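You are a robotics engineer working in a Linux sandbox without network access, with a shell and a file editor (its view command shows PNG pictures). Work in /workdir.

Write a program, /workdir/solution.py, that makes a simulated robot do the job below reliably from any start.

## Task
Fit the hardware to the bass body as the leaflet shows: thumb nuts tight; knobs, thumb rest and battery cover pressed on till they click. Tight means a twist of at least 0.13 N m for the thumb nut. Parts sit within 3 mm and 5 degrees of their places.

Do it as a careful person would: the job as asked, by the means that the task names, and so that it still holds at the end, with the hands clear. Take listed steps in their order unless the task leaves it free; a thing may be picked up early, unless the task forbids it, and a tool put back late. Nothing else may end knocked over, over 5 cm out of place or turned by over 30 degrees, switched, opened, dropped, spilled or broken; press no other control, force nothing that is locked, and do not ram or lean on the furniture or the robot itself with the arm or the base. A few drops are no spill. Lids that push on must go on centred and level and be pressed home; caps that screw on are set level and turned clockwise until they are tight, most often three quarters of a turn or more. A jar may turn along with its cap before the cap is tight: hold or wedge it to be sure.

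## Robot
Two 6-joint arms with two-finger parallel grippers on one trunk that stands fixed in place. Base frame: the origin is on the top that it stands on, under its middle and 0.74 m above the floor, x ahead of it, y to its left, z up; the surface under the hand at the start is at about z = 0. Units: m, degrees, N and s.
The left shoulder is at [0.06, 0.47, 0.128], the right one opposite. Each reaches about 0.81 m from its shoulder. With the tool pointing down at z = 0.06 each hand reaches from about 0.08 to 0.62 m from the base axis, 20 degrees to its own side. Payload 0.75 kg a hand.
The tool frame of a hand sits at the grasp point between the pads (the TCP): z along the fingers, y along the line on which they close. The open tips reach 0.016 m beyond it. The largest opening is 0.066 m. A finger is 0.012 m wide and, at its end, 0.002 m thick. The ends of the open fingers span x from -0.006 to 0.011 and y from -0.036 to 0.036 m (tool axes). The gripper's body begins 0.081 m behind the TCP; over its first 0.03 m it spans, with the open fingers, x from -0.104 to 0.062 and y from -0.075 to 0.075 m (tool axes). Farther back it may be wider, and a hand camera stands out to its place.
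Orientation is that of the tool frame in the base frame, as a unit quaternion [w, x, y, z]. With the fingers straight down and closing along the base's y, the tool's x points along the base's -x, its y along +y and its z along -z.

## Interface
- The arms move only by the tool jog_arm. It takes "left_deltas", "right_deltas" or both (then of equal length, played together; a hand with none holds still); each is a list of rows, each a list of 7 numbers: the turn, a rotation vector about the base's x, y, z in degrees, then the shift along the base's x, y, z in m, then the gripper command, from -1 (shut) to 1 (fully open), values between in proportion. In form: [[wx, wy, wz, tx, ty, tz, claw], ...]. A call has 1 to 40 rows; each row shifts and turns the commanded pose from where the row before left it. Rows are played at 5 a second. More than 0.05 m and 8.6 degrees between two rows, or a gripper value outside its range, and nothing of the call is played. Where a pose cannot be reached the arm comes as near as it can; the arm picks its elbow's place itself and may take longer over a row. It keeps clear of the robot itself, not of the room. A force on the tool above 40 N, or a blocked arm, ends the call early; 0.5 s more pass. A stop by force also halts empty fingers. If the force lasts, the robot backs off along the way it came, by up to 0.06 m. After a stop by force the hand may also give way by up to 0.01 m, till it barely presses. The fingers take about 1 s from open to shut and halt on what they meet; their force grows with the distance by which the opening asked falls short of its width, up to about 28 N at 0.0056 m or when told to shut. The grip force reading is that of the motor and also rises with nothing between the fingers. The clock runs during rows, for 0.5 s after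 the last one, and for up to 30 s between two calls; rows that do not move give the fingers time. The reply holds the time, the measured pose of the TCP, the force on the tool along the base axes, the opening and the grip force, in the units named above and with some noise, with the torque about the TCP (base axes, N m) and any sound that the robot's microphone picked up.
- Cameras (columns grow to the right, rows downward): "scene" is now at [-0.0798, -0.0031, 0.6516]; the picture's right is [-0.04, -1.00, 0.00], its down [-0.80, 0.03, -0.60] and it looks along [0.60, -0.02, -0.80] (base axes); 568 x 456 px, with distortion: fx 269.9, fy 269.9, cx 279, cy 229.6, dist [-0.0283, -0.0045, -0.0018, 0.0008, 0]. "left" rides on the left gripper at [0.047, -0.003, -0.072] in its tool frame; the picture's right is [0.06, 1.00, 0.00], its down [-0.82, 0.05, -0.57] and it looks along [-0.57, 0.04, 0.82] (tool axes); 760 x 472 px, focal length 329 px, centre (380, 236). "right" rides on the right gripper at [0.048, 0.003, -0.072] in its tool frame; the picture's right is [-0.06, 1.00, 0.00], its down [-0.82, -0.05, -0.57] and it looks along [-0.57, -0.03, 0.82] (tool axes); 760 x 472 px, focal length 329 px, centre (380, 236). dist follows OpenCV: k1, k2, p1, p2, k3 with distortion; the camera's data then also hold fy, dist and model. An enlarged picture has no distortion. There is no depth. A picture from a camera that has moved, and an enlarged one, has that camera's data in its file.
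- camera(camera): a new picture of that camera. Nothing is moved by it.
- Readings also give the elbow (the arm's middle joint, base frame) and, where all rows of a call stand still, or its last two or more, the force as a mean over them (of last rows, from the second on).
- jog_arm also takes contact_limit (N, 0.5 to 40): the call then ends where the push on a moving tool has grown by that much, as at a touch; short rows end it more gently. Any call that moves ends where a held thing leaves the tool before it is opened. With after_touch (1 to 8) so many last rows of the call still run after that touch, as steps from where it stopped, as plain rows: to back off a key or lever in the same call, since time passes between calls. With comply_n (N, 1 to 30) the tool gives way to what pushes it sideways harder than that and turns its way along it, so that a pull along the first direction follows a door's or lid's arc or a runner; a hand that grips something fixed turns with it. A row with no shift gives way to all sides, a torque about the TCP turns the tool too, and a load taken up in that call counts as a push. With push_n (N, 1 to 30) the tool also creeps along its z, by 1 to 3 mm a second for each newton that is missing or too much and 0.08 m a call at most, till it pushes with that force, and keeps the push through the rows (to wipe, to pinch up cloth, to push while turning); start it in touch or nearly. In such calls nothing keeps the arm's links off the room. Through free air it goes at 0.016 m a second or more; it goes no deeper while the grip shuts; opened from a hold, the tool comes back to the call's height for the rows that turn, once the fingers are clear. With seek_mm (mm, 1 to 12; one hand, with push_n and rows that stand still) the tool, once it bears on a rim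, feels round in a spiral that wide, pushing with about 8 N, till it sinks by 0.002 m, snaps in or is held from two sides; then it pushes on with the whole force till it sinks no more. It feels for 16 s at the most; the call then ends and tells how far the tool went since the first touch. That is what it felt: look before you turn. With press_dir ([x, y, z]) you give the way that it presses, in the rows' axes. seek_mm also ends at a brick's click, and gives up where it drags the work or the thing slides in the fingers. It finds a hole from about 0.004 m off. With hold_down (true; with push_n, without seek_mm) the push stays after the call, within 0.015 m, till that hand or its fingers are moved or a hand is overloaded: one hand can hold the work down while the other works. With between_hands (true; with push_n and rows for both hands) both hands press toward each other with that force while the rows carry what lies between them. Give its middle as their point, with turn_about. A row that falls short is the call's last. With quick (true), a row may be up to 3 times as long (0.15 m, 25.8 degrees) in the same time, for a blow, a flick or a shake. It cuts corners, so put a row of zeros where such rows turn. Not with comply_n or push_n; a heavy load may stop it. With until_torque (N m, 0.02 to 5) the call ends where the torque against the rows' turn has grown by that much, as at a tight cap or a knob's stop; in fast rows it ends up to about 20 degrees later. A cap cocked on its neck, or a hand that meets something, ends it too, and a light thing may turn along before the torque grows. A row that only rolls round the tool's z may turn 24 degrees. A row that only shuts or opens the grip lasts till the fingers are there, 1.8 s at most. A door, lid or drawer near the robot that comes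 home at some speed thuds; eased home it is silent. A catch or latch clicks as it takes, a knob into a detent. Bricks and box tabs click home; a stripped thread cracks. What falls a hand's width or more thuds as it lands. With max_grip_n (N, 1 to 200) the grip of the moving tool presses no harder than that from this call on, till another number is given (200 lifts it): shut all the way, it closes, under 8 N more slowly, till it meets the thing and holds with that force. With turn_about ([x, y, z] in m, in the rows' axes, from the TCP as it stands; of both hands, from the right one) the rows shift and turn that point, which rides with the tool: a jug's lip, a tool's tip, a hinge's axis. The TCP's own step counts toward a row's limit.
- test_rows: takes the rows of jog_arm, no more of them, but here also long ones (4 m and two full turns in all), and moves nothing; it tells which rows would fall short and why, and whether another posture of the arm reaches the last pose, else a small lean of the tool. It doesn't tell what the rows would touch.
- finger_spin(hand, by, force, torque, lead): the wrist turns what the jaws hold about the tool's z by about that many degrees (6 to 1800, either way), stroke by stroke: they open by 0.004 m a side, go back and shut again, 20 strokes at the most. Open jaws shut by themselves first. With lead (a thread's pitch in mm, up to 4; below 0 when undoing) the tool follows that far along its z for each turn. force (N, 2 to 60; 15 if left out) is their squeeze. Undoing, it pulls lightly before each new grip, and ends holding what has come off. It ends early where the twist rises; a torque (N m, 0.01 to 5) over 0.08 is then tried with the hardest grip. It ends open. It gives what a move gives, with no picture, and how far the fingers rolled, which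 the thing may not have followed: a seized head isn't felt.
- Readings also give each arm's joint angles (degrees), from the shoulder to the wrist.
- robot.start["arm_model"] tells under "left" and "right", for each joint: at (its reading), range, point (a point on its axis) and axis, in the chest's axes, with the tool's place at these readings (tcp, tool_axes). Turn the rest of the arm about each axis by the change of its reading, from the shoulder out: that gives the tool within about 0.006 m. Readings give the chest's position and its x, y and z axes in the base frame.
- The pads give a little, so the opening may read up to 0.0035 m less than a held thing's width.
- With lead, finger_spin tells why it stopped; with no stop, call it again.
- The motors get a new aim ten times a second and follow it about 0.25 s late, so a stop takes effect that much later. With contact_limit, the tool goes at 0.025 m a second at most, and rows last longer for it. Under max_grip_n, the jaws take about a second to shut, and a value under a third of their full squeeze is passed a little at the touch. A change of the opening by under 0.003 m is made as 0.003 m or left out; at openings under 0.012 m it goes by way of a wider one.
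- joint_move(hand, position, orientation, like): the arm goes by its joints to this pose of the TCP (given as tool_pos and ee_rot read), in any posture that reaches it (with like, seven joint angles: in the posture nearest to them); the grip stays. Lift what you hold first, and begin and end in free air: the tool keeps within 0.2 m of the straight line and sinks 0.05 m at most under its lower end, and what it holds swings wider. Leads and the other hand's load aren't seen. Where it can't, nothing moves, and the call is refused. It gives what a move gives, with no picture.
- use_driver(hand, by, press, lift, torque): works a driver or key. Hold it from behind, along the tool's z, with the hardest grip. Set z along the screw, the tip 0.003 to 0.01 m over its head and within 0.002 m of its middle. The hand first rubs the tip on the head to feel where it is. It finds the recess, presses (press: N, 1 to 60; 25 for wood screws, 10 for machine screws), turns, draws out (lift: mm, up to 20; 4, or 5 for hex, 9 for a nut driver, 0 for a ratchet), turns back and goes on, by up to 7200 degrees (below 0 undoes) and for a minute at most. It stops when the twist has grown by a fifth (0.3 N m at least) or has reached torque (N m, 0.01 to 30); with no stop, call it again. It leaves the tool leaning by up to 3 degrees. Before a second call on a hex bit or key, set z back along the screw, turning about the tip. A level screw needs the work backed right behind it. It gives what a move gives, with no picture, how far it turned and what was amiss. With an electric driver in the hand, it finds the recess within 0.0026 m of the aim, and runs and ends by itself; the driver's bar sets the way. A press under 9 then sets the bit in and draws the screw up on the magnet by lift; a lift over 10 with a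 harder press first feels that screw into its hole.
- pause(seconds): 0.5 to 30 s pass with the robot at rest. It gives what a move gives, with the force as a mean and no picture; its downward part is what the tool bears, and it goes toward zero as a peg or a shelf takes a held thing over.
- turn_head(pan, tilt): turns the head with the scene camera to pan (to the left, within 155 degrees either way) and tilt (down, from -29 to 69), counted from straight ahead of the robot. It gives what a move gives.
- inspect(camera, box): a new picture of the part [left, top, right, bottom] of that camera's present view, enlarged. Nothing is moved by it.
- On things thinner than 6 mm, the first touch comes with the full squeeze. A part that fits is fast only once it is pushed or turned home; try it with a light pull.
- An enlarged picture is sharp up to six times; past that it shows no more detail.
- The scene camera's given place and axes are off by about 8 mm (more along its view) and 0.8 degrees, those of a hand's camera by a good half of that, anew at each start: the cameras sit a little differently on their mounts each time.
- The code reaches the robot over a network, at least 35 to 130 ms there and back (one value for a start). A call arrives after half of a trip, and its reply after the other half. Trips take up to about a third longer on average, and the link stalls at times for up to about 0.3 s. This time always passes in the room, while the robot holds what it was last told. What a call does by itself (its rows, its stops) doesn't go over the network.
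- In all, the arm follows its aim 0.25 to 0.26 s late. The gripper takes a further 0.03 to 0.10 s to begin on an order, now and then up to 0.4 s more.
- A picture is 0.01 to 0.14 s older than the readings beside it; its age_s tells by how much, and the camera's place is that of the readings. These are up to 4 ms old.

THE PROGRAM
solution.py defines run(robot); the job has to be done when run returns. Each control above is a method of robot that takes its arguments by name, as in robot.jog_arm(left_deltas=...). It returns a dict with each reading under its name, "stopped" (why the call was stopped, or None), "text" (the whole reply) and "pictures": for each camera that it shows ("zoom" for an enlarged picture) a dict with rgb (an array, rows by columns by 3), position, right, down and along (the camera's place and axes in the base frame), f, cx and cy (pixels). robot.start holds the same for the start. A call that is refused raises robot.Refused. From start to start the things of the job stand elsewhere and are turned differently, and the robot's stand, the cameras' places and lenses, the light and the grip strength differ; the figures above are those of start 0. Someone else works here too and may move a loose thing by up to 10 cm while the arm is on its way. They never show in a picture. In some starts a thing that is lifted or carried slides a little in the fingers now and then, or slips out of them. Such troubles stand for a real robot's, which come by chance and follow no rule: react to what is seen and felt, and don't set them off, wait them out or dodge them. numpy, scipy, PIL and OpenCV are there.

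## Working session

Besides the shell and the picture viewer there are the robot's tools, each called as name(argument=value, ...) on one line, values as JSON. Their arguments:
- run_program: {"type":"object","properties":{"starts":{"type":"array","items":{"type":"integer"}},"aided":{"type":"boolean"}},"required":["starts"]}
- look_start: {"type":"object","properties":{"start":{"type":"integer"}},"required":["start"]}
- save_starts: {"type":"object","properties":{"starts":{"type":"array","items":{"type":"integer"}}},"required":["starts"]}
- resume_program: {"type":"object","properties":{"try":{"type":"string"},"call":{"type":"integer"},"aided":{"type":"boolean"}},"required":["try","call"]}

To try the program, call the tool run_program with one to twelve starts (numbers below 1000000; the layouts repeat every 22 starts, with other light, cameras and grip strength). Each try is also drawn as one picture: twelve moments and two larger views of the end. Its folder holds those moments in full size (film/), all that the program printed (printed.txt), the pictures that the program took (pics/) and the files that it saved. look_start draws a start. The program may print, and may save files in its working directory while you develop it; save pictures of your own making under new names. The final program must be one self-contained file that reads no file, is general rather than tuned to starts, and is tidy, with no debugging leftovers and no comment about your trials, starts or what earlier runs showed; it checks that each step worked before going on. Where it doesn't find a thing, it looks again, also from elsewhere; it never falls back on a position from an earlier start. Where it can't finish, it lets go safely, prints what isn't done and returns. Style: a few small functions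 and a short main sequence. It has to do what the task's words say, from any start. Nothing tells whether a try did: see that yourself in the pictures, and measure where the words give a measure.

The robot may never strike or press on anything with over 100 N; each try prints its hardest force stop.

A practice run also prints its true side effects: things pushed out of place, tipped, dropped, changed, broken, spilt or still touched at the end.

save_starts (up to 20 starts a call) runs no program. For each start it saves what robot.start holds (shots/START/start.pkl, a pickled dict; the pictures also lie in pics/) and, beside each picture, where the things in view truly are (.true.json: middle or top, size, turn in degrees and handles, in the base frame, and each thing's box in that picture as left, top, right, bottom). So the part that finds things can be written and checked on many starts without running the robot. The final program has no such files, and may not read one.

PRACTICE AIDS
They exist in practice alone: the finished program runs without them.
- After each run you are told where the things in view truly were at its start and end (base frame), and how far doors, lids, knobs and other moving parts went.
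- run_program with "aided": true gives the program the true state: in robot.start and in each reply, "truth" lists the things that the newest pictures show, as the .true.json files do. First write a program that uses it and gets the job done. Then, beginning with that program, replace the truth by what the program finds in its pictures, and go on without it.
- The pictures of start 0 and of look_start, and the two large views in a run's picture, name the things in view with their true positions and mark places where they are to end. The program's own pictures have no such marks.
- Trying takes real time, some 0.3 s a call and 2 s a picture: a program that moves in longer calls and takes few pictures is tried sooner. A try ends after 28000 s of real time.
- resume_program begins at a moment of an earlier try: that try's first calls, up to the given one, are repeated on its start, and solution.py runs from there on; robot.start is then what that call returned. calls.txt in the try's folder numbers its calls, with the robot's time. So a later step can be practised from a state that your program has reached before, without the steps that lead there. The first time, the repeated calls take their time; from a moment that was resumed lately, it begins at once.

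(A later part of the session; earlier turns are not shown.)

```bash
cd /workdir && cat src/h_plan.py
```

```text
# ---------------------------------------------------------------- planning

def lattice(*ranges, pitch):
    """Points that fill a box, its faces included."""
    return np.array(list(product(*[np.linspace(low, high, int(np.ceil((high - low) / pitch)) + 1)
                                   for low, high in ranges])))


RAIL_POINTS = lattice((-30, 30), (-76, 76), (-125, -80), pitch=30)
HAND_POINTS = np.vstack([RAIL_POINTS,
                         lattice((-104, -45), (-23, 23), (-150, -80), pitch=30),
                         lattice((38, 62), (-12, 12), (-90, -60), pitch=30),
                         lattice((-30, 30), (-30, 30), (-230, -150), pitch=60)])
SEEN_POINTS = lattice((-4, 44), (-120, 120), (35, 35), pitch=12)
LINK_POINTS = (np.array([(1, 0, 0), (-1, 0, 0), (0, 1, 0), (0, -1, 0), (0, 0, -1)])
               * np.array([60, 50, 35, 35, 35])[:, None, None])


def finger_points(opening):
    return np.vstack([wedge[:4] + share * (wedge[[6, 4, 7, 5]] - wedge[:4])
                      for wedge in fingers(opening) for share in (0, 0.1, 0.2, 0.35, 0.6)] + knuckles(opening))


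def bulk_points(kind):
    return lattice(*zip(kind.low, kind.high), pitch=8)


class Relief:
    """The height of all that the arms must keep clear of, seen from above."""
    CORNER, CELL, SHAPE = np.array([-400.0, -900.0]), 1.5, (1200, 900)

    def __init__(self, table, leaflet, body, parts):
        self.height = np.full(self.SHAPE, 1000, np.float32)
        right, left, far = table
        self.lay(loop(far + 385, 885 - right, 0, 0, (far - 415) / 2, (915 + right) / 2), 0)
        self.lay(loop(2000, 400, 0, 0, 0, left + 195), 2)
        self.lay(carry(body, np.c_[BODY_RIM, np.zeros(len(BODY_RIM))]), BODY_TOP)
        for patch in BODY_SLOPES:
            self.lay(carry(body, patch), BODY_TOP - 1, lower=True)
        for rim, depth in POCKETS:
            self.lay(carry(body, rim), BODY_TOP - depth, lower=True)
        for stud in STUDS:
            self.add(carry(body, stud), 1)
        for solid in ROBOT_FEET + [block(150, 80, 20, 0, 900, x=-35)]:
            self.add(solid, 5)
        for x in range(0, 200, 8):
            self.add(carry(leaflet, block(8, 424, 0, 0, min((x + 8) * 262 / 151, 262), x=x + 4)), 8)
        for part in parts:
            for solid in part.kind.shape.solids:
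                self.add(carry(part.pose, solid), 3 if part.place is None else 0.3)

    def lay(self, points, height, lower=False):
        mask = np.zeros(self.SHAPE, np.uint8)
        paint(mask, points, self.CORNER, self.CELL, 1)
        self.height[(mask > 0) & ((self.height > height) | (not lower))] = height

    def add(self, solid, margin):
        plan = solid[:, None, :2] + margin * circle(2, 0)[:, :2]
        hull = cv2.convexHull(plan.reshape(-1, 2).astype(np.float32))[:, 0]
        low = np.clip(np.floor((hull.min(0) - self.CORNER) / self.CELL).astype(int), 0, None)
        high = np.ceil((hull.max(0) - self.CORNER) / self.CELL).astype(int) + 1
        window = self.height[low[1]:high[1], low[0]:high[0]]
        mask = np.zeros(window.shape, np.uint8)
        if mask.size:
            paint(mask, hull, self.CORNER + low * self.CELL, self.CELL, 1)
            np.maximum(window, mask * np.float32(solid[:, 2].max()), out=window)

    def under(self, points):
        cells = np.rint((points[..., :2] - self.CORNER) / self.CELL).astype(int)
        return self.height[np.clip(cells[..., 1], 0, self.SHAPE[0] - 1), np.clip(cells[..., 0], 0, self.SHAPE[1] - 1)]

    def above(self, poses, points):
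        """For each pose, the least height of its points over the relief."""
        points = carry(poses, points)
        return (points[..., 2] - self.under(points)).min(-1)

    def lack_of_grain(self, tools):
        """A cost for tool poses from which the hand's camera sees little of the body's bare top."""
        patches = carry(tools, SEEN_POINTS)[..., None, :] + lattice((-9, 9), (-9, 9), (0, 0), pitch=18)
        return 15 * np.maximum(0.1 - (self.under(patches) == BODY_TOP).all(-1).mean(-1), 0)

    def under_links(self, arm, joints, girth=1.0):
        """The least height of the arm's links over the relief."""
        bend, elbow, wrist = forward(arm.shoulder, joints)[1]
        links = np.stack([bend, elbow, wrist, (2 * elbow + wrist) / 3, (elbow + 2 * wrist) / 3], -2)
        links = links[..., None, :] + girth * LINK_POINTS
        return (links[..., 2] - self.under(links)).min((-1, -2))

    def clearance(self, arm, joints, load):
        """The least height over the relief of the arm's links, its hand, and the points of a load."""
        tool = forward(arm.shoulder, joints)[0]
        hand = carry(tool, HAND_POINTS)
        rail = hand[..., :len(RAIL_POINTS), :]
        off_shoulder = (np.linalg.norm(rail[..., :2] - arm.shoulder[:2], axis=-1)
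                        - np.interp(rail[..., 2], (130, 230, 270), (111, 80, 0)))
        return np.minimum.reduce([self.under_links(arm, joints), off_shoulder.min(-1),
                                  (hand[..., 2] - self.under(hand)).min(-1) - 6, self.above(tool, load)])


@dataclass(eq=False)
class Grasp:
    tool: np.ndarray  # in the part's frame
    width: float
    opening: float  # of the fingers on their way to the part and from it
    off_centre: float = 0.0


@dataclass
class Leg:
    """One carrying of a part by one arm, either to its place or to a spot from which it is taken again."""
    cost: float
    arm: Arm
    grasp: Grasp
    start: np.ndarray
    goal: np.ndarray
    final: bool = False


def tool_at(tips, yaw, lean, centre=TIPS):
    """The pose of a tool that points down, leans about its closing axis and has its tips at a point."""
    return upright(*tips, yaw) @ twist(np.r_[0, lean, 0, 0, 0, 0]) @ FINGERS_DOWN @ pose_of(None, -centre)


def fitting_grasps(kind, spare=14):
    """Grasps from above, with which the part can be fitted."""
    centre = TIPS * [kind.fixing != "screw", 1, 1]
    sides = [(0, kind.size[1]), (np.pi / 2, kind.size[0])][:2 if kind.ways else 1]
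    return [Grasp(tool_at((*kind.middle[:2], kind.tips), yaw + flip, lean, centre), width, min(width + spare, FULL_OPENING))
            for yaw, width in sides if width < WIDEST_GRASP for flip in ((0, np.pi) if kind.ways == 1 else (0,))
            for lean in np.array([0, 4, -4, 8, -8, 16, -16, 24, -24, 32, -32, 40, -40]) * DEG]


def carrying_grasps(kind, spare):
    """Grasps from above; a long part may also be taken nearer to an end."""
    grasps, lengthwise = fitting_grasps(kind, spare), kind.size * (kind.size > WIDEST_GRASP)
    return grasps + [replace(grasp, tool=pose_of(None, share * lengthwise) @ grasp.tool, off_centre=norm(share * lengthwise))
                     for grasp in grasps for share in (0.18, -0.18, 0.36, -0.36) if lengthwise.any()]


def turning_grasps(kind, spare):
    """Grasps on the part's middle from all around."""
    frames = [turn([0, 0, np.pi / 2]), np.eye(3), turn([np.pi / 2, 0, 0])]
    return [Grasp(pose_of(frame, kind.middle) @ tool_at((0, 0, 0), flip, lean) @ upright(z=2), width,
                  min(width + spare, FULL_OPENING))
            for frame, width in zip(frames, kind.size) if width < WIDEST_GRASP
            for flip in (0, np.pi) for lean in np.arange(0, 360, 11.25) * DEG]


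def backed_off(tool, distance):
    return tool @ upright(z=-distance)


def lean_of(tools):
    return np.pi - tilt_of(tools)


def strain(arm, tools, rise):
    """How awkward it is to work at these tool poses and so many mm above them; infinite if out of reach."""
    joints = arm.solve(np.stack([tools, upright(z=rise) @ tools]))
    cost = np.maximum(42 - joints[1, ..., 2] / DEG, 0) / 15 + np.maximum(np.abs(joints[0, ..., 5]) / DEG - 90, 0) / 150
    for mishap in arm.mishaps:
        alike = np.sum(tools[..., :3, :3] * mishap[:3, :3], (-1, -2)) > 1 + 2 * np.cos(25 * DEG)
        cost += 1.5 * (alike & (np.linalg.norm(tools[..., :3, 3] - mishap[:3, 3], axis=-1) < 60))
    return np.where((arm.room_to_move(joints).min(0) > 0) & (lean_of(tools) < 62 * DEG), cost, np.inf), joints[0]


def rate_grasps(relief, arm, kind, poses, grasps, fitting=False):
    """The cost of each grasp on a part that stands at each pose, and the symmetric pose that gives it."""
    poses = np.array(poses)[:, None] @ kind.turns
    tools = poses[:, None] @ np.array([grasp.tool for grasp in grasps])[:, None]
    costs, joints = strain(arm, tools, kind.travel + 5 if fitting else 12)
    costs += lean_of(tools) / DEG / (25 if not fitting else 2 if kind.fixing == "screw" else 7)
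    if fitting:
        costs += relief.lack_of_grain(tools)
    for index, grasp in enumerate(grasps):
        possible = np.isfinite(costs[:, index])
        load = np.vstack([finger_points(grasp.width + 6 if fitting else grasp.opening), finger_points(grasp.width + 2)])
        clear = relief.clearance(arm, joints[:, index][possible], load) > 0.7 - kind.sink * fitting
        clear &= relief.under_links(arm, arm.solve(backed_off(tools[:, index][possible], 45)), 1.04) > 0
        costs[:, index][possible] += np.where(clear, max(grasp.width - 42, 0) / 8 + grasp.off_centre / 30, np.inf)
    best = costs.argmin(2)
    return costs.min(2), poses[np.arange(len(poses))[:, None], best]


def free_spots(relief, kind, rest, centre):
    """Poses around a point in which the part can rest free on the table or on the body, and what each costs."""
    grid = lattice(*[(middle - 190, middle + 190) for middle in centre[:2]], pitch=15)
    yaws = np.arange(0, 2 / max(kind.ways, 1), 1 / 12 if kind.ways else 2) * np.pi
    spots = np.array([upright(x, y, 0, yaw) for yaw in yaws for x, y in grid])
    spots[:, 2, 3] = relief.under(spots[:, :3, 3])
    spots = spots[np.isin(spots[:, 2, 3], (0, BODY_TOP))]
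    half = np.abs(rest[:2, :3]) @ kind.size / 2
    around = lattice(*zip(-half - 8, half + 8), (0, 0), pitch=5)
    spots = spots[relief.above(spots, around) >= 0]
    borne = (relief.under(carry(spots, around)) == spots[:, 2, 3, None])
    spots = spots[borne.mean(1) >= (1 if kind.size.max() < WIDEST_GRASP else 0.7)]
    return spots @ rest, np.linalg.norm(spots[:, :2, 3] - centre[:2], axis=1) / 1000 + spots[:, 2, 3] / 100


def cheapest(costs, count):
    return [index for index in np.argsort(costs)[:count] if np.isfinite(costs[index])]


class Planner:
    """Chooses the arm and the grasp for one part's next move."""
    RELAY_COST = 1.5

    def __init__(self, relief, arms, part):
        self.relief, self.arms, self.part, self.kind = relief, arms, part, part.kind

    def rate(self, arm, poses, grasps, fitting=False):
        return rate_grasps(self.relief, arm, self.kind, poses, grasps, fitting)

    def rate_taking(self, arm, grasps):
        """Costs and poses for taking the part where it lies."""
        return [rated[0] for rated in self.rate(arm, [self.part.pose], grasps)]

    def laying(self, arm, grasps, spots, spot_costs):
        """The best leg that takes the part with one of the grasps and sets it on one of the spots."""
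        costs, starts = self.rate_taking(arm, grasps)
        chosen = cheapest(costs + lean_of(spots[0] @ np.array([grasp.tool for grasp in grasps])) ** 2, 6)
        if not chosen:
            return []
        laying, goals = self.rate(arm, spots, [grasps[index] for index in chosen])
        laying += costs[chosen] + spot_costs[:, None]
        spot, index = np.unravel_index(laying.argmin(), laying.shape)
        return [Leg(laying[spot, index], arm, grasps[chosen[index]], starts[chosen[index]], goals[spot, index])]

    def toward(self, seat, spare):
        """Legs that bring an upright part to its seat, or to a spot from which it gets there better."""
        grasps, legs = fitting_grasps(self.kind, spare), []
        taking = {arm: self.rate_taking(arm, grasps) for arm in self.arms}
        fitting = {arm: [rated[0] for rated in self.rate(arm, [seat], grasps, True)] for arm in self.arms}
        for arm in self.arms:
            legs += [Leg(*entry, True) for entry in zip(taking[arm][0] + fitting[arm][0], [arm] * len(grasps), grasps,
                                                        taking[arm][1], fitting[arm][1])]
        least = sum(min(costs.min() for costs, _ in rated.values()) for rated in (taking, fitting))
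        if min(leg.cost for leg in legs) >= least + self.RELAY_COST:
            spots, spot_costs = free_spots(self.relief, self.kind, np.eye(4), (300, 0))
            onward = np.full(len(spots), np.inf)
            for arm in self.arms:
                for index in cheapest(fitting[arm][0], 5):
                    onward = np.minimum(onward, self.rate(arm, spots, [grasps[index]])[0][:, 0] + fitting[arm][0][index])
            for arm in self.arms:
                legs += self.laying(arm, carrying_grasps(self.kind, spare), spots, spot_costs + onward + self.RELAY_COST)
        return legs

    def turning(self, rest, spare):
        """Legs that set a fallen part down in a resting pose."""
        grasps = turning_grasps(self.kind, spare)
        spots = free_spots(self.relief, self.kind, rest, self.part.pose[:2, 3])
        return sum((self.laying(arm, grasps, *spots) for arm in self.arms), [])

    def choices(self, seat):
        if tilt_of(self.part.pose) < 10 * DEG:
            yield from (self.toward(seat, spare) for spare in (14, 7))
        yield from (self.turning(rest, spare) for rest in (np.eye(4), self.kind.on_side) for spare in (14, 7))

    def next_leg(self, seat):
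        """The best leg, or None if no hand can take the part."""
        for legs in self.choices(seat):
            leg = min(legs, key=lambda leg: leg.cost, default=None)
            if leg and np.isfinite(leg.cost):
                return leg
        return None


def overhead(arm, tool, rise, pull):
    """Joint angles for a pose above the given one, drawn toward an easy reach by pull mm or as far as needed."""
    inward = np.r_[arm.shoulder[:2] - tool[:2, 3], 0]
    pulls = np.arange(np.clip(norm(inward) - 300, -pull, pull), 300, 10)
    joints = arm.solve(np.array([moved(tool, np.r_[0, 0, 0, rise * UP + way * inward / norm(inward)]) for way in pulls]))
    return joints[np.argmax(joints[:, 2] > 28 * DEG)]


def within_reach(arm, tool):
    return forward(arm.shoulder, overhead(arm, tool, 0, 0))[0]


def joint_path(arm, stations):
    """Joint angles, one per row, that lead through the stations."""
    path = []
    for before, after in zip(stations, stations[1:]):
        way = norm(gap(forward(arm.shoulder, after)[0], forward(arm.shoulder, before)[0])[3:])
        rows = int(max(way / 28, np.abs(after - before).max() / (7 * DEG))) + 1
        path += [before + share * (after - before) for share in np.linspace(0, 1, rows + 1)[1:]]


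def plan_route(relief, arm, goal, load):
    """The lowest path to a tool pose on which arm and load keep well clear of everything, or None."""
    ends = [arm.tool, goal]
    first, last = arm.joints, arm.solve(goal)
    lowest = [carry(end, load)[:, 2].min() for end in ends]
    routes = [[first, last]] + [
        [first] + [overhead(arm, end, max(height - low, 0), pull) for end, low in zip(ends, lowest)] + [last]
        for height, pull in ((45, 0), (62, 0), (88, 0), (45, 40), (62, 60), (110, 50), (88, 100), (150, 120), (200, 200))]
    rated = []
    for route in routes:
        path = joint_path(arm, route)
        knots = np.vstack([first, path])
        dense = np.vstack([knots[:-1] + share * np.diff(knots, axis=0) for share in (0.25, 0.5, 0.75, 1)])
        tools = forward(arm.shoulder, dense)[0]
        from_ends = np.min([np.linalg.norm(tools[:, :3, 3] - end[:3, 3], axis=1) for end in ends], 0)
        spare = (relief.clearance(arm, dense, load) - np.minimum(0.5 * from_ends - 3, 16)).min()
        rated.append((min(spare, 0), path))
    spare, path = max(rated, key=lambda entry: entry[0])
    return path if spare > -12 else None
```

```bash
cd /workdir && cat src/i_bench.py src/j_handle.py
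```

```text
# ---------------------------------------------------------------- the bench

HEAD_TILT, WHOLE_TABLE = 58, (20, 80, 548, 355)
SEARCH_ORDER = ["pickup", "control plate", "bridge plate", "preamp", "battery", "battery cover", "thumb rest", "knob",
                "thumb nut", "saddle"]


def note(*words):
    pass


def snap(*words, **more):
    pass


def checkpoint(*words):
    pass


class Bench:
    """What is known of the table: the room, the body and every part."""

    def __init__(self, robot):
        self.robot = robot
        self.arms = [Arm(robot, hand) for hand in SHOULDERS]
        self.parts, self.working, self.last_seen, self.body_in_doubt = [], None, None, False
        self.table = self.leaflet = self.body = self.grain = self.scene_pose = None

    def relief(self, without=None):
        return Relief(self.table, self.leaflet, self.body, [part for part in self.parts if part is not without])

    def travel(self, arm, goal):
        """Moves a hand and its load through free air, as near to the goal as is safe; the other hand parks first."""
        if self.working not in (None, arm):
            self.park()
        self.working = arm
        relief, load = self.relief(arm.held), finger_points(arm.claw if arm.held is None else arm.opening)
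        if arm.held is not None:
            load = np.vstack([load, carry(arm.grip, bulk_points(arm.held.kind))])
        goal = within_reach(arm, raised(goal, np.clip(8 - relief.above(goal, load), 0, 25)))
        path = plan_route(relief, arm, goal, load)
        if path is None:
            arm.mishaps.append(goal)
            raise Trouble("no clear way for the arm")
        arm.follow(path)

    def park(self):
        if self.working is not None:
            self.travel(self.working, parking_pose(self.working))
        self.working = None

    def scene(self, box, zoom):
        """The scene camera's view of a box of its picture, joined from enlarged tiles."""
        shape = self.robot.start["pictures"]["scene"]["rgb"].shape
        size = np.array(shape[1::-1]) / zoom
        counts = np.maximum(np.ceil((np.subtract(box[2:], box[:2]) - 0.1 * size) / (0.9 * size)), 1).astype(int)
        middles = [(box[i] + box[i + 2]) / 2 + (np.arange(counts[i]) - (counts[i] - 1) / 2) * 0.9 * size[i]
                   for i in (0, 1)]
        tiles = [enlarge(self.robot, "scene", (x, y), shape, zoom) for y in middles[1] for x in middles[0]]
        return join_tiles(tiles, picture_pose(tiles[0]) if self.scene_pose is None else self.scene_pose)

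    def scene_of(self, points, zoom):
        plain = View(self.robot.start["pictures"]["scene"], self.scene_pose)
        pixels = plain.project(points)
        return self.scene(np.r_[pixels.min(0), pixels.max(0)], zoom)

    def hide_fixtures(self, view):
        """Leaves only the bare table unhidden."""
        right, left, far = self.table
        view.hidden |= ~silhouette(view, loop(far + 20, left - right - 16, 0, 0, far / 2 - 18, (left + right) / 2))
        view.hide([LEAFLET], self.leaflet, 3)
        view.hide(ROBOT_FEET, np.eye(4), 5)
        walls = [np.array([(*corner, z) for corner in side for z in (0, -BODY_TOP)])
                 for side in zip(BODY_RIM, np.roll(BODY_RIM, 1, 0))]
        view.hide(walls, self.body, 3)
        top = view.project(carry(self.body, np.insert(BODY_RIM, 2, 0, axis=1)))
        cv2.fillPoly(view.hidden, [top.astype(np.int32)], 1)

    def move_body(self, pose):
        """Notes the body's new pose; what lies on it has gone along."""
        body = upright(*pose[:2, 3], BODY_TOP, yaw_of(pose))
        for part in self.parts:
            if part.place is not None:
                part.pose = body @ part.place
        self.body = body

    def hide_parts(self, view, body, but=None):
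        """Marks the known parts as hidden; with but, only those that may stand in front of that one."""
        poses = {part: part.pose if part.place is None else body @ part.place for part in self.parts}
        poses.update({arm.held: arm.tool @ arm.grip for arm in self.arms if arm.held})
        tops = {part: carry(pose, part.kind.points)[:, 2].max() for part, pose in poses.items()}
        for part, pose in poses.items():
            if part is not but and tops[part] > tops.get(but, 0) - 2:
                view.hide(part.kind.shape.solids, pose, 1.5)

    def sight_body(self, arm):
        """The body's pose as this arm has it just here, or None if too little of it is seen; and the picture."""
        for second_look in (False, True):
            view, body = arm.look(), self.body
            self.hide_parts(view, body)
            view.hide(STUDS, body, 2)
            if second_look:
                body = self.grain.search(view, body)
                view = arm.view(view.picture)
                self.hide_parts(view, body)
                view.hide(STUDS, body, 2)
            assumed = view.pose
            patches = self.grain.place_camera(view, body, spread((0.25, 0.25, 1.5), 3))
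            body = assumed @ inverse(view.pose) @ body
            note("  body", patches, gap(body, self.body))
            if patches >= 15 and (second_look or abs(body[2, 3] - BODY_TOP) < 4):
                self.move_body(body)
                return body, view.picture
            arm.call("pause", seconds=0.5)
        snap("nobody", view, [(BODY, self.body)])
        return None, view.picture

    def locate_body(self, arm):
        body, picture = self.sight_body(arm)
        if body is None:
            self.body_in_doubt = True
            raise Trouble("the body is not where it was")
        return body, picture

    def lose(self, part, point):
        self.parts.remove(part)
        self.last_seen = point


def parking_pose(arm):
    return upright(300, arm.shoulder[1], 280) @ FINGERS_DOWN


def survey(bench):
    """Finds the body, the leaflet and the table's edges; returns the view of the whole table."""
    for arm in bench.arms:
        arm.jump(parking_pose(arm))
    bench.robot.turn_head(pan=0, tilt=HEAD_TILT)
    view = bench.scene(WHOLE_TABLE, 3)
    body = find_body(view)
    bench.scene_pose, bench.body = levelled(view.pose, body.pose)
    close = bench.scene_of(carry(bench.body, np.insert(BODY_RIM * 0.9, 2, 0, axis=1)), 5)
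    body = refine(close, BODY, bench.body, spread(1, 10), 1.5)
    if body.support < 0.6:
        raise Trouble("the body was not found")
    bench.grain = Grain(close, body.pose)
    bench.scene_pose, bench.body = levelled(close.pose, body.pose)
    view.pose = bench.scene_pose
    bench.leaflet = find_leaflet(view).pose
    view.hide([LEAFLET], bench.leaflet, 3)
    bench.table = find_table(view)
    return view


def list_parts(bench, view):
    """Lists the parts that the scene camera's view shows on the table."""
    view.pose = bench.scene_pose
    bench.hide_fixtures(view)
    maps = colour_maps(view)
    for kind in sorted(KINDS, key=lambda kind: SEARCH_ORDER.index(kind.name)):
        for score, pose in find_kind(view, kind, len(kind.places), maps):
            bench.parts.append(Part(kind, upright(*pose[:2, 3], 0, yaw_of(pose))))
            taken = silhouette(view, carry(pose, kind.points), 2)
            view.hidden[taken] = 1
            for colour in maps.values():
                colour[taken] = 0
            note("found", kind.name, score, pose[:2, 3])


# ---------------------------------------------------------------- calibration

def fit_fingers(arm, view):
    """Where the finger wedges are seen, in the tool frame that the camera's given place implies."""
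    view.pose, shape = arm.mount, Shape(fingers(arm.opening))
    view.hidden[:] = 1
    view.hidden[:400, 120:-120] = 0
    starts = [pose for z in range(-15, 16, 3) for pose in search(view, shape, [upright(z=z)], 13, 1, 2)]
    return max((refine(view, shape, np.eye(4), spread(0.45, 5), 1.5, start=pose) for pose in starts),
               key=lambda fit: fit.strength)


def viewpoints(bench, arm, count):
    """Tool poses in varied postures from which the hand's camera looks at the body from well above it."""
    bearing = np.arctan2(*(bench.body[:2, 3] - arm.shoulder[:2])[::-1])
    tools = []
    for x, y, roll, out, side, distance in product((-20, 50, 120), (-50, 0, 50), (-75, -35, 0, 35, 75), (-12, 0, 22),
                                                   (-18, 0, 18), (200, 250)):
        tool = (upright(yaw=bearing) @ twist(np.r_[side * DEG, -out * DEG, 0, 0, 0, 0]) @ upright(yaw=roll * DEG)
                @ FINGERS_DOWN)
        tool[:3, 3] = carry(bench.body, (x, y, 0)) - carry(tool @ arm.eye, (0, -0.2 * distance, distance))
        tools.append(tool)
    tools = np.array(tools)
    joints = arm.solve(tools)
    usable = ((arm.room_to_move(joints) > 6 * DEG) & ((tools @ arm.eye)[:, 2, 2] < -0.62) & (tools[:, 2, 3] > 125)
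              & (bench.relief().clearance(arm, joints, finger_points(FULL_OPENING)) > 50))
    tools, joints = tools[usable], joints[usable] * [2, 1.5, 1.5, 1, 1, 0.7]
    chosen = [np.linalg.norm(joints - joints.mean(0), axis=1).argmin()]
    while len(chosen) < count:
        chosen.append(np.linalg.norm(joints[:, None] - joints[chosen], axis=2).min(1).argmax())
    return tools[chosen[:1] + sorted(chosen[1:], key=lambda index: joints[index, 5])]


def adjust(bench, sightings, body, eyes):
    """Fits each arm's joint offsets, shoulder and camera, and the body's place, to the sightings of the body."""
    doubts = np.r_[np.full(6, 2.5 * DEG), 0.7, 0.7, 2, spread(0.4, (0.4, 0.4, 0.8))]

    def misses(values):
        bench.body = moved(body, np.r_[0, 0, values[:3] * [1 * DEG, 12, 12], 0])
        for arm, own in zip(bench.arms, values[3:].reshape(2, -1) * doubts):
            arm.offsets, arm.shoulder = own[:6], arm.nominal_shoulder + own[6:9]
            arm.eye = twist(own[9:]) @ eyes.get(arm, arm.mount)
        return np.concatenate([values] + [
            gap(bench.body @ camera, forward(arm.shoulder, read + arm.offsets)[0] @ arm.eye) / spread(0.12, 0.6)
            for arm, read, camera in sightings])

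    return misses(optimize.least_squares(misses, np.zeros(3 + 2 * len(doubts)), loss="soft_l1", f_scale=2).x)


def calibrate(bench):
    """Learns where each hand and its camera truly are for given readings."""
    body, sightings, eyes = bench.body, [], {}
    for arm in bench.arms:
        best = Fit(np.eye(4))
        for tool in viewpoints(bench, arm, 8):
            bench.travel(arm, tool)
            view = arm.look()
            if best.support < 0.85:
                seen = fit_fingers(arm, View(view.picture, arm.mount))
                best = max(best, seen, key=lambda fit: fit.strength)
                eyes[arm] = arm.eye = inverse(best.pose) @ arm.mount
                view = arm.view(view.picture)
            view.hide(STUDS, bench.body, 5)
            patches = bench.grain.place_camera(view, bench.body, spread(5, 25), True)
            if patches >= 30:
                sightings.append((arm, arm.read, inverse(bench.body) @ view.pose))
                residual = adjust(bench, sightings, body, eyes)
            note("cal", arm.hand, patches, best.support, np.std(residual[33:]))
        if sum(sighting[0] is arm for sighting in sightings) < 4:
            raise Trouble(f"the {arm.hand} hand's camera did not see the body")
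    bench.park()
    shift = bench.body @ inverse(body)
    bench.scene_pose, bench.leaflet = shift @ bench.scene_pose, shift @ bench.leaflet


# ---------------------------------------------------------------- handling parts

SHOULDER_BULGE = 120  # a part nearer to a shoulder's axis than this is drawn out as it is lifted


def close_view(arm, kind, pose, picture=None, most=3.5):
    """A view from the hand's camera, enlarged so that the part fills about half of it."""
    plain = View(arm.robot.start["pictures"][arm.hand], arm.tool @ arm.eye)
    pixels = plain.project(carry(pose, kind.points))
    zoom = min((0.55 * np.array(plain.rgb.shape[1::-1]) / np.ptp(pixels, axis=0)).min(), most)
    if zoom > 1.3:
        return arm.look(carry(pose, kind.middle), zoom)
    return arm.look() if picture is None else arm.view(picture)


def sight_loose(bench, arm, part, pose):
    """Looks for a loose part near a pose, from close by, and notes where it lies."""
    kind = part.kind
    view = close_view(arm, kind, pose, most=2)
    bench.hide_parts(view, bench.body, but=part)
    yaws = np.arange(-9, 9.1, 150 / kind.size.max()) * DEG if kind.ways or abs(pose[2, 2]) < 0.9 else [0]
    poses = [moved(pose, np.r_[0, 0, yaw, 0, 0, z]) for yaw in yaws for z in (0, -5, 5)]
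    starts = search(view, kind.shape, poses, 12 + kind.size.max() / 4, 1 if kind.size.max() < WIDEST_GRASP else 1.5, 6)
    fits = [refine(view, kind.shape, start, spread((0.6, 0.6, 3), 4), 2) for start in starts]
    best = max(fits, key=lambda fit: fit.quality).pose
    fits += [refine(view, kind.shape, view.slid(best, rise), spread((0.6, 0.6, 3), (4, 4, 1)), 2) for rise in (-6, -3, 3, 6)]
    fit = max(fits, key=lambda fit: fit.quality)
    snap("part", view, [(kind.shape, fit.pose)])
    note("  sight", kind.name, fit.support, fit.strength, fit.seen, gap(fit.pose, pose))
    if fit.support < 0.55 or (fit.seen < 0.4 and fit.length < 150):
        bench.lose(part, pose[:3, 3])
        raise Trouble(f"the {kind.name} is not where it was")
    part.pose = moved(pose, gap(fit.pose, pose) * [0, 0, 1, 1, 1, 1])


def sight_held(arm, picture=None, height=100.0):
    """Measures how the held part lies in the fingers, where it may have slid; height is that above its place."""
    kind, pose, axes = arm.held.kind, arm.tool @ arm.grip, arm.tool[:3, :3]
    shape, view = kind.showing(height), close_view(arm, kind, pose, picture)
    fit = refine(view, shape, pose, spread(1, (1.5, 0.5, 1)), 1.5, axes)
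    pivot = arm.tool @ pose_of(None, TIPS)
    slides = [pivot @ twist(np.r_[0, tilt * DEG, 0, x, 0, z]) @ inverse(pivot) @ pose
              for tilt in (0, -6, 6) for x in (0, -3, 3) for z in (0, -3, 3, 6)]
    slid = max((refine(view, shape, pose, spread((1.5, 6, 1.5), (4, 0.5, 4)), 1.5, axes, start) for start in slides),
               key=lambda fit: fit.support)
    note("  held", fit.support, slid.support, fit.seen, gap(inverse(arm.tool) @ fit.pose, arm.grip), gap(inverse(arm.tool) @ slid.pose, arm.grip))
    fit = slid if slid.support > fit.support + 0.05 else fit
    snap("held", view, [(shape, fit.pose)])
    if fit.support < 0.4:
        raise Trouble(f"the {kind.name} does not lie in the fingers as it should")
    arm.grip = inverse(arm.tool) @ fit.pose


def close_on(arm, tool):
    """Lowers the open fingers to a pose and shuts them with the full grip."""
    for _ in range(3):
        arm.glide(tool, 4)
        miss = gap(tool, arm.tool)
        note("  down", miss)
        if -1.4 < miss[5] < 2.5:
            break
    if max(norm(miss[3:5]), abs(miss[5])) > 3.5:
        raise Trouble("the hand does not get there")
    arm.set_opening(0, max_grip_n=200)


def take(bench, part, leg):
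    """Looks at the part from close by, grips it and lifts it a little."""
    arm, grasp, kind = leg.arm, leg.grasp, part.kind
    tool = leg.start @ grasp.tool
    over_top = (carry(leg.start, kind.points)[:, 2].max() - carry(tool, TIPS)[2]) / np.cos(lean_of(tool))
    bench.travel(arm, backed_off(tool, over_top + 25))
    if arm.claw < grasp.opening - 5:
        arm.set_opening(grasp.opening)
    sight_loose(bench, arm, part, leg.start)
    tool = part.pose @ grasp.tool
    if norm(gap(part.pose, leg.start)[3:]) > 10:
        raise Trouble(f"the {kind.name} has been moved")
    arm.claw = grasp.opening
    note("  settle", arm.settle(backed_off(tool, min(over_top, 12) + 4), 1.0))
    close_on(arm, tool)
    note("  grip", arm.opening, grasp.width, arm.reply[arm.hand + "_gripper_force"], gap(tool, arm.tool))
    if not -5 < arm.opening - grasp.width < 2:
        bench.lose(part, part.pose[:3, 3])
        arm.set_opening(grasp.opening)
        raise Trouble(f"the fingers missed the {kind.name}")
    arm.held, arm.grip = part, inverse(arm.tool) @ part.pose
    arm.grip[1, 3] += carry(inverse(grasp.tool), kind.middle)[1] - carry(arm.grip, kind.middle)[1]
    nearest = min(carry(part.pose, kind.points)[:, :2] - arm.shoulder[:2], key=norm)
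    outward = np.r_[0, 0, 0, nearest * max(SHOULDER_BULGE / norm(nearest) - 1, 0), 0]
    part.pose = moved(part.pose, outward)
    arm.glide(raised(moved(arm.tool, outward), 12), 3)


def let_go(arm, opening):
    arm.set_opening(opening)
    arm.held = None
    arm.glide(within_reach(arm, backed_off(arm.tool, 25)))


def set_down(bench, arm, goal, opening):
    """Sets the held part down in a pose on a free spot."""
    part = arm.held
    bench.travel(arm, raised(goal, 20) @ inverse(arm.grip))
    sight_held(arm)
    arm.settle(raised(goal, 5) @ inverse(arm.grip), 1.5)
    arm.push(3, 6)
    note("  laid", gap(arm.tool @ arm.grip, goal))
    part.pose = moved(goal, gap(arm.tool @ arm.grip, goal) * [0, 0, 1, 1, 1, 0])
    let_go(arm, opening)
```

```bash
cd /workdir && cat src/k_fitting.py src/l_search.py
```

```text
# ---------------------------------------------------------------- fitting parts

NUDGES = [(0, 0), (0, 0), (0.6, 0), (-0.6, 0), (0, 0.6), (0, -0.6), (1.1, 0), (-1.1, 0)]
NUT_STROKE, NUT_OPENING = 160 * DEG, 29.0
SNUG_TORQUE, TIGHT_TORQUE = 0.1, 0.19


def plate_under(bench, kind):
    return next((part for part in bench.parts if part.kind.name == kind.plate), None)


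def seat_of(bench, kind, place):
    """The part's place in the body's frame, allowing for the way in which its plate lies."""
    plate = plate_under(bench, kind)
    return place if plate is None else plate.place @ inverse(plate.kind.places[0]) @ place


def sight_seat(bench, arm, kind, place):
    """The pose of a place as this arm has it just here, and the picture that shows it."""
    body, picture = bench.locate_body(arm)
    plate = plate_under(bench, kind)
    if plate is not None:
        view = arm.view(picture)
        bench.hide_parts(view, body, but=plate)
        fit = refine(view, plate.kind.shape, body @ plate.place, spread((0.05, 0.05, 0.2), (0.5, 0.5, 0.1)), 1)
        snap("plate", view, [(plate.kind.shape, fit.pose)])
        note("  plate", fit.support, fit.length, gap(inverse(body) @ fit.pose, plate.place), gap(plate.place, plate.kind.places[0]))
        if fit.support > 0.5:
            plate.place = moved(plate.place, gap(inverse(body) @ fit.pose, plate.place) * [0, 0, 1, 1, 1, 0])
    return body @ seat_of(bench, kind, place), picture


def standing_proud(kind, pose):
    """The height of the highest corner of a part's foot, its pose being given in the frame of its place."""
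    return carry(pose, kind.points[kind.points[:, 2] < kind.shape.solids[0][:, 2].min() + 0.1] * [1, 1, 0])[:, 2].max()


def insert(bench, arm, place):
    """Lowers the held part into its place, trying a little to each side where it lands on the rim."""
    kind = arm.held.kind
    bench.travel(arm, raised(bench.body @ place, kind.travel + 22) @ inverse(arm.grip))
    seat, picture = sight_seat(bench, arm, kind, place)
    sight_held(arm, picture)
    entered = raised(bench.body @ place, kind.entered - 1) @ inverse(arm.grip)
    if bench.relief(arm.held).above(entered, finger_points(arm.opening)) < 0:
        raise Trouble(f"the {kind.name} lies too deep in the fingers")
    for nudge in NUDGES:
        arm.settle(raised(seat, kind.travel + 3) @ inverse(arm.grip), 1.2)
        seat, _ = sight_seat(bench, arm, kind, place)
        aim = moved(raised(seat, kind.travel + 2.5), np.r_[0, 0, 0, arm.tool[:2, :2] @ nudge, 0])
        miss = gap(aim @ inverse(arm.grip), arm.tool)
        if norm(miss[3:5]) > 0.4 or abs(miss[5]) > 2.5:
            miss = arm.settle(aim @ inverse(arm.grip), 0.4, 8)
        note("  aimed", nudge, miss)
        arm.push(3, 5)
        height = gap(arm.tool @ arm.grip, seat)[5]
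        note("  pushed", gap(arm.tool @ arm.grip, seat), arm.reply[arm.hand + "_contact_force"])
        if height < kind.travel - 2.5 and kind.fixing == "lay":
            arm.push(6, 2 + int(height / 2))
        seat, picture = sight_seat(bench, arm, kind, place)
        sight_held(arm, picture, gap(arm.tool @ arm.grip, seat)[5])
        height = standing_proud(kind, inverse(seat) @ arm.tool @ arm.grip)
        note("  IN" if height < kind.entered else "  OUT", height, gap(arm.tool @ arm.grip, seat))
        if height < kind.entered:
            return seat
        arm.glide(raised(arm.tool, kind.travel + 6 - gap(arm.tool @ arm.grip, seat)[5]), 4)
        sight_held(arm)
    raise Trouble(f"the {kind.name} does not go in")


def sight_fitted(bench, part, place):
    """Checks that a part lies at its place; returns how far it stands proud."""
    kind, arm = part.kind, bench.working
    body, picture = bench.sight_body(arm) if arm else (None, None)
    if body is None:
        arm = look_over(bench, carry(bench.body @ place, kind.middle), 150)
        body, picture = bench.locate_body(arm)
    seat = body @ seat_of(bench, kind, place)
    view = close_view(arm, kind, seat, picture)
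    bench.hide_parts(view, body, but=part)
    fit = max((refine(view, kind.showing(height), raised(seat, height), spread((2, 2, 1), (0.6, 0.6, 2)), 1.5)
               for height in np.arange(0, kind.travel + 2, 2)), key=lambda fit: fit.quality)
    snap("fitted", view, [(kind.showing(0), fit.pose)])
    note("  fitted", kind.name, fit.support, fit.seen, gap(fit.pose, seat))
    if fit.support < 0.5 or norm(gap(fit.pose, seat)[3:5]) > 2.5:
        bench.lose(part, seat[:3, 3])
        raise Trouble(f"the {kind.name} is not at its place")
    part.place = moved(seat_of(bench, kind, place), gap(inverse(body) @ fit.pose, inverse(body) @ seat) * [0, 0, 1, 1, 1, 0])
    return gap(fit.pose, seat)[5]


def handiest(bench, tools, costs, load, without=None):
    """The arm, and the one of the tool poses, that is easiest to work with and clear of everything."""
    relief, rated = bench.relief(without), []
    for arm in bench.arms:
        own, joints = strain(arm, tools, 12)
        own += costs + 0.7 * (arm is not bench.working) + np.abs(joints[:, 5] - arm.joints[5]) / 10
        own[relief.clearance(arm, joints, load) < 0.7] = np.inf
        rated.append((own.min(), arm, tools[own.argmin()]))
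    cost, arm, tool = min(rated, key=lambda entry: entry[0])
    if not np.isfinite(cost):
        raise Trouble("no hand gets there")
    return arm, tool


def press(bench, part, place, force):
    """Presses a part down with shut fingertips; returns whether it clicked and how far it then stood proud."""
    kind = part.kind
    tools = np.array([tool_at(carry(bench.body @ part.place, kind.pad) + 3 * UP, yaw * DEG, lean * DEG)
                      for yaw in range(0, 360, 15) for lean in (0, 6, -6, 12, -12, 20, -20, 30, -30, 40, -40)])
    costs = lean_of(tools) / DEG / 10 + bench.relief().lack_of_grain(tools)
    arm, tool = handiest(bench, tools, costs, finger_points(6), part)
    in_place = inverse(bench.body @ seat_of(bench, kind, place)) @ raised(tool, -3)
    bench.travel(arm, raised(tool, max(kind.travel, 15) + 10))
    seat, _ = sight_seat(bench, arm, kind, place)
    arm.claw, clicks = 0, arm.clicks
    note("  over", arm.settle(raised(seat @ in_place, kind.travel + 3), 1.0))
    arm.push(4, 4 + int(kind.travel / 2))
    note("  touch", gap(arm.tool, seat @ in_place))
    arm.push(force, 8)
    note("  pressed", arm.clicks - clicks, gap(arm.tool, seat @ in_place), arm.reply[arm.hand + "_contact_force"])
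    seat, _ = sight_seat(bench, arm, kind, place)
    height = gap(arm.tool, seat @ in_place)[5]
    note("  tips", gap(arm.tool, seat @ in_place))
    arm.glide(within_reach(arm, raised(arm.tool, 12 + max(-carry(place, kind.pad)[2], 0))), 5)
    arm.claw = FULL_OPENING
    arm.glide(within_reach(arm, raised(arm.tool, 15)))
    return arm.clicks > clicks, height


def free_roll(bench, arm, part):
    """The range through which the last joint can turn from where it is, with the hand clear of everything."""
    rolls = np.linspace(-NUT_STROKE, NUT_STROKE, 33)
    joints = np.c_[np.tile(arm.joints[:5], (len(rolls), 1)), rolls + arm.offsets[5]]
    blocked = rolls[bench.relief(part).above(forward(arm.shoulder, joints)[0], HAND_POINTS) < 6]
    return (max(blocked[blocked < arm.read[5]] + 10 * DEG, default=-NUT_STROKE),
            min(blocked[blocked > arm.read[5]] - 10 * DEG, default=NUT_STROKE))


def nut_grip(seat, foot):
    """Where the tool belongs to turn a nut whose foot is so high above its seat."""
    return carry(seat, (0, 0, max(foot + 5.5, 9) + TIPS[2]))


def grips_nut(arm):
    return 17 < arm.opening < 22.5


def regrip(bench, arm, part, place, roll):
    """Turns the open fingers back round the nut and shuts them again; returns False if the hand has strayed."""
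    body, _ = bench.sight_body(arm)
    seat = (bench.body if body is None else body) @ place
    goal = nut_grip(seat, part.foot)
    note("  after", goal - arm.tool[:3, 3])
    swept = bench.body @ place @ inverse(seat) @ arm.tool @ part.kind.turns
    if bench.relief(part).above(swept, finger_points(NUT_OPENING)).min() < 0.5:
        return False
    arm.claw = NUT_OPENING
    arm.roll(roll, wait=3)
    miss = goal - arm.tool[:3, 3]
    note("  regrip", np.r_[0, 0, 0, 0.7 * miss])
    if norm(miss[:2]) > 3.5 or not -3.5 < miss[2] < 6:
        return False
    arm.claw = 0
    arm.play([np.r_[0.5 * np.cross(arm.tool[:3, 2], -seat[:3, 2]), 0.6 * miss]] + [np.zeros(6)] * 4)
    return grips_nut(arm)


def stroke(arm, part, last, **options):
    """Turns the gripped nut on till the last joint is at an angle; returns whether it has come to bear."""
    roll = arm.read[5]
    free = part.foot > 0.6 + (last - roll) / (2 * np.pi) * NUT_PITCH
    snug = arm.roll(last, (23.5 if free else 8.1) * DEG, until_torque=SNUG_TORQUE, max_grip_n=18 if free else 200,
                    **options)
    part.foot -= (arm.read[5] - roll) / (2 * np.pi) * NUT_PITCH
    note("  stroke", part.foot, arm.opening, arm.reply[arm.hand + "_ft_torque"], arm.read[5] / DEG, snug, arm.tool)
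    return snug


def run_down(bench, arm, part, place):
    """Turns the gripped nut down its stud stroke by stroke; returns whether it has come to bear."""
    first, last = free_roll(bench, arm, part)
    note("  roll", first / DEG, last / DEG)
    arm.relax()
    for _ in range(12):
        if stroke(arm, part, last):
            return True
        if not regrip(bench, arm, part, place, first):
            break
    return False


def grip_nut(bench, part, place):
    """Comes down on a nut that stands on its stud and grips it, with room left to turn it."""
    point = nut_grip(bench.body @ place, part.foot)
    tools = np.array([upright(*point, yaw * DEG) @ FINGERS_DOWN for yaw in range(0, 360, 10)])
    ahead = tools[:, None] @ np.array([upright(yaw=roll) for roll in (0.4, 0.8, 1.2)])
    relief = bench.relief(part)
    costs = 3.0 * (relief.above(ahead, HAND_POINTS).min(1) < 6) + relief.lack_of_grain(tools)
    arm, tool = handiest(bench, tools, costs, finger_points(NUT_OPENING), part)
    tool = tool @ upright(yaw=min(90 * DEG - arm.solve(tool)[5], 0))
    bench.travel(arm, raised(tool, 25))
    tool[:3, 3] = nut_grip(sight_seat(bench, arm, part.kind, place)[0], part.foot)
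    arm.claw = NUT_OPENING + 3
    note("  settle", arm.settle(raised(tool, 9), 0.8))
    close_on(arm, tool)
    note("  grip", arm.opening, gap(tool, arm.tool))
    if not grips_nut(arm):
        raise Trouble("the fingers missed the thumb nut")
    return arm


def wind_up(arm):
    """Turns the gripped nut by small steps; returns whether it has borne the full twist at rest."""
    arm.relax()
    twists = [0]
    while len(twists) < 26 and max(twists) < TIGHT_TORQUE + 0.03 and grips_nut(arm):
        arm.play([np.r_[arm.aimed[:, 2] * (2.5 if twists[-1] < 0.13 else 1.5) * DEG, 0, 0, 0]] + [np.zeros(6)] * 3)
        twists.append(-arm.tool[:3, 2] @ arm.reply[arm.hand + "_ft_torque"])
    note("  tighten", max(twists) > TIGHT_TORQUE, len(twists), np.round(twists, 2).tolist(), arm.opening)
    return max(twists) > TIGHT_TORQUE


def screw_tight(bench, part, place):
    """Screws a nut that stands on its stud down till it takes the full twist."""
    snug, tight = part.foot < 0.5, False
    for _ in range(12):
        foot = sight_fitted(bench, part, place)
        if tight and foot < 3:
            return
        part.foot = np.clip(part.foot, foot - 2.5, foot + 2.5)
        arm = grip_nut(bench, part, place)
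        tight = snug and wind_up(arm)
        snug = tight or run_down(bench, arm, part, place)
        let_go(arm, NUT_OPENING + 3)
    raise Trouble("the thumb nut does not get tight")


def press_home(bench, part, place):
    """Presses a part that lies at its place till it clicks, or is seen or felt to be home."""
    kind = part.kind
    height = sight_fitted(bench, part, place)
    if kind.fixing == "lay" and kind.sink < 5 and height < 1.5:
        return
    for force in (20, 30, 30) if kind.fixing == "click" else (6, 12):
        clicked, height = press(bench, part, place, force)
        sight_fitted(bench, part, place)
        if clicked or (kind.fixing == "lay" and height < 2):
            return
    if height > 1:
        raise Trouble(f"the {kind.name} does not go home")


def put_in(bench, part, leg, place):
    """Brings the held part to its place and lets go of it there."""
    arm, kind = leg.arm, part.kind
    insert(bench, arm, min(place @ kind.turns, key=lambda turned: norm(gap(bench.body @ turned, leg.goal)[:3])))
    part.place, part.pose, arm.held = place, bench.body @ place, None
    if kind.fixing == "screw":
        part.foot = NUT_DROP
        stroke(arm, part, free_roll(bench, arm, part)[1], push_n=3, press_dir=[0, 0, -1])
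    let_go(arm, leg.grasp.width + 8)


# ---------------------------------------------------------------- looking again for what is lost

SEARCH_RADIUS = 70


def look_over(bench, point, distance):
    """Brings a hand's camera over a point, so far from it, and returns that arm."""
    tools = np.array([upright(yaw=yaw * DEG) @ twist(np.r_[0, lean * DEG, 0, 0, 0, 0]) @ FINGERS_DOWN
                      for yaw in range(0, 360, 15) for lean in (-40, -25, -12, 0, 12, 25)])
    eye = bench.arms[0].eye
    tools[:, :3, 3] = point - tools[:, :3, :3] @ carry(eye, (0, -0.3 * distance, distance))
    slant = np.arccos(((tools @ eye)[:, 2, 3] - point[2]) / distance / np.hypot(1, 0.3) * 0.999)
    arm, tool = handiest(bench, tools, np.abs(slant / DEG - 20) / 15, finger_points(FULL_OPENING) + 20 * UP)
    bench.travel(arm, tool)
    if arm.claw < FULL_OPENING:
        arm.set_opening(FULL_OPENING)
    return arm


def uncluttered(bench, view):
    """The view with the edges of all known things hidden; the faces of the large ones stay in view."""
    for part in bench.parts:
        shape, large = part.kind.shape, part.kind.size.max() > WIDEST_GRASP
        view.hide(outline(view, shape, part.pose, 2)[0][:, None] if large else shape.solids, part.pose, 1)
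    rims = [rim for rim, _ in POCKETS]
    view.hide([side for rim in rims for side in np.stack([rim, np.roll(rim, 1, 0)], 1)] + STUDS, bench.body, 1)
    view.hide([np.insert(side, 2, z, axis=1) for side in np.stack([BODY_RIM, np.roll(BODY_RIM, 1, 0)], 1)
               for z in (-3, -BODY_TOP)], bench.body, 4)
    view.hide([LEAFLET], bench.leaflet, 3)
    return view


def hovering(relief, kind, pose):
    """How far a part in this pose would be above what is under it."""
    return relief.above(pose, kind.middle + 0.98 * (kind.points - kind.middle))


def confirm(bench, relief, kind, rough):
    """The pose of a part that a fit from afar suggests, as seen from close by, or None."""
    middle = carry(rough, kind.middle)
    view = uncluttered(bench, close_view(look_over(bench, middle, 150), kind, rough, most=2))
    flat = find_any_way_up(view, kind, np.r_[middle[:2], carry(rough, kind.points)[:, 2].min()], 14, 1)[0]
    flat = refine(view, kind.shape, squared(kind, flat.pose), spread((0.2, 0.2, 3), 5), 1.5)
    fit = find_leaning(view, kind, flat)
    height = hovering(relief, kind, fit.pose)
    snap("close", view, [(kind.shape, fit.pose)])
    note("  examine", kind.name, flat.support, fit.support, fit.all_round, fit.seen, fit.pose, tilt_of(fit.pose) / DEG, height)
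    if fit.support < 0.62 or fit.all_round < 0.42 or fit.seen < 0.4:
        return None
    return view.slid(fit.pose, -height) if abs(height) < (10 if fit is flat else 3) else fit.pose


def examine(bench, kind, point):
    """The pose of a part that lies near a point, whichever way up, or None."""
    relief = bench.relief()
    around = relief.under(lattice(*[(middle - SEARCH_RADIUS, middle + SEARCH_RADIUS) for middle in point[:2]], pitch=20))
    levels = [z for z in (0, BODY_TOP) if (around == z).any()] or [BODY_TOP]
    view = uncluttered(bench, look_over(bench, np.r_[point[:2], levels[-1]], 230).look())
    fits = [fit for z in levels for fit in find_any_way_up(view, kind, np.r_[point[:2], z], SEARCH_RADIUS, 2)
            if fit.support > 0.48 and fit.all_round > 0.3]
    fits.sort(key=lambda fit: -fit.evidence + max(abs(hovering(relief, kind, fit.pose)) - 20, 0) / 2)
    snap("examine", view, [(kind.shape, fit.pose) for fit in fits[:3]] or [(BODY, bench.body)], half=200, size=500)
    tried = []
    for fit in fits:
        middle = carry(fit.pose, kind.middle)
        if len(tried) < 2 and all(norm(middle - other) > 20 for other in tried):
            tried.append(middle)
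            pose = confirm(bench, relief, kind, fit.pose)
            if pose is not None:
                return pose
    return None


def squared(kind, pose):
    """The pose turned exactly into the way of resting that it is nearest to."""
    up = pose[2, :3]
    nearest = np.sign(up) * (np.abs(up) == np.abs(up).max())
    if not kind.ways and not nearest[2]:
        nearest = up * [1, 1, 0] / norm(up[:2])
    pivot = pose_of(None, kind.middle)
    return pose @ pivot @ pose_of(turn(np.cross(nearest, up))) @ inverse(pivot)


def look_again(bench):
    """A new view of the whole table, by which the body's place is brought up to date."""
    bench.park()
    view = bench.scene(WHOLE_TABLE, 3)
    masked = View(view.picture, view.pose)
    body = bench.grain.search(masked, bench.body, 110)
    note("  again", gap(body, bench.body))
    if norm(gap(body, bench.body) / spread(2, 4)) > 1:
        bench.move_body(body)
    bench.body_in_doubt = False
    return view


def hints(bench, kind):
    """Points around which to look for a lost part, the likeliest first."""
    last = bench.body[:3, 3] if bench.last_seen is None else bench.last_seen
    if bench.last_seen is not None and bench.relief().under(last) > 0:
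        yield last
    view = look_again(bench)
    bench.hide_fixtures(view)
    bench.hide_parts(view, bench.body)
    maps = colour_maps(view)
    yield from (pose[:3, 3] for _, pose in find_kind(view, kind, 2, maps))
    yield last
    yield from (view.cast(pixel, 8) for pixel in seeds(view, kind, maps, 3))
    right, left, far = bench.table
    grid = lattice((60, far - 50), (right + 50, left - 50), (0, 0), pitch=1.5 * SEARCH_RADIUS)
    yield from sorted(grid, key=lambda point: norm(point[:2] - last[:2]))


def locate(bench, kind):
    """Searches the table and the body for a part that is not on the bench's list, and adds it."""
    for point in hints(bench, kind):
        try:
            pose = examine(bench, kind, point)
        except Trouble as trouble:
            note("  skipped", trouble)
            continue
        if pose is not None:
            bench.parts.append(Part(kind, pose))
            bench.last_seen = None
            return bench.parts[-1]
    return None
```

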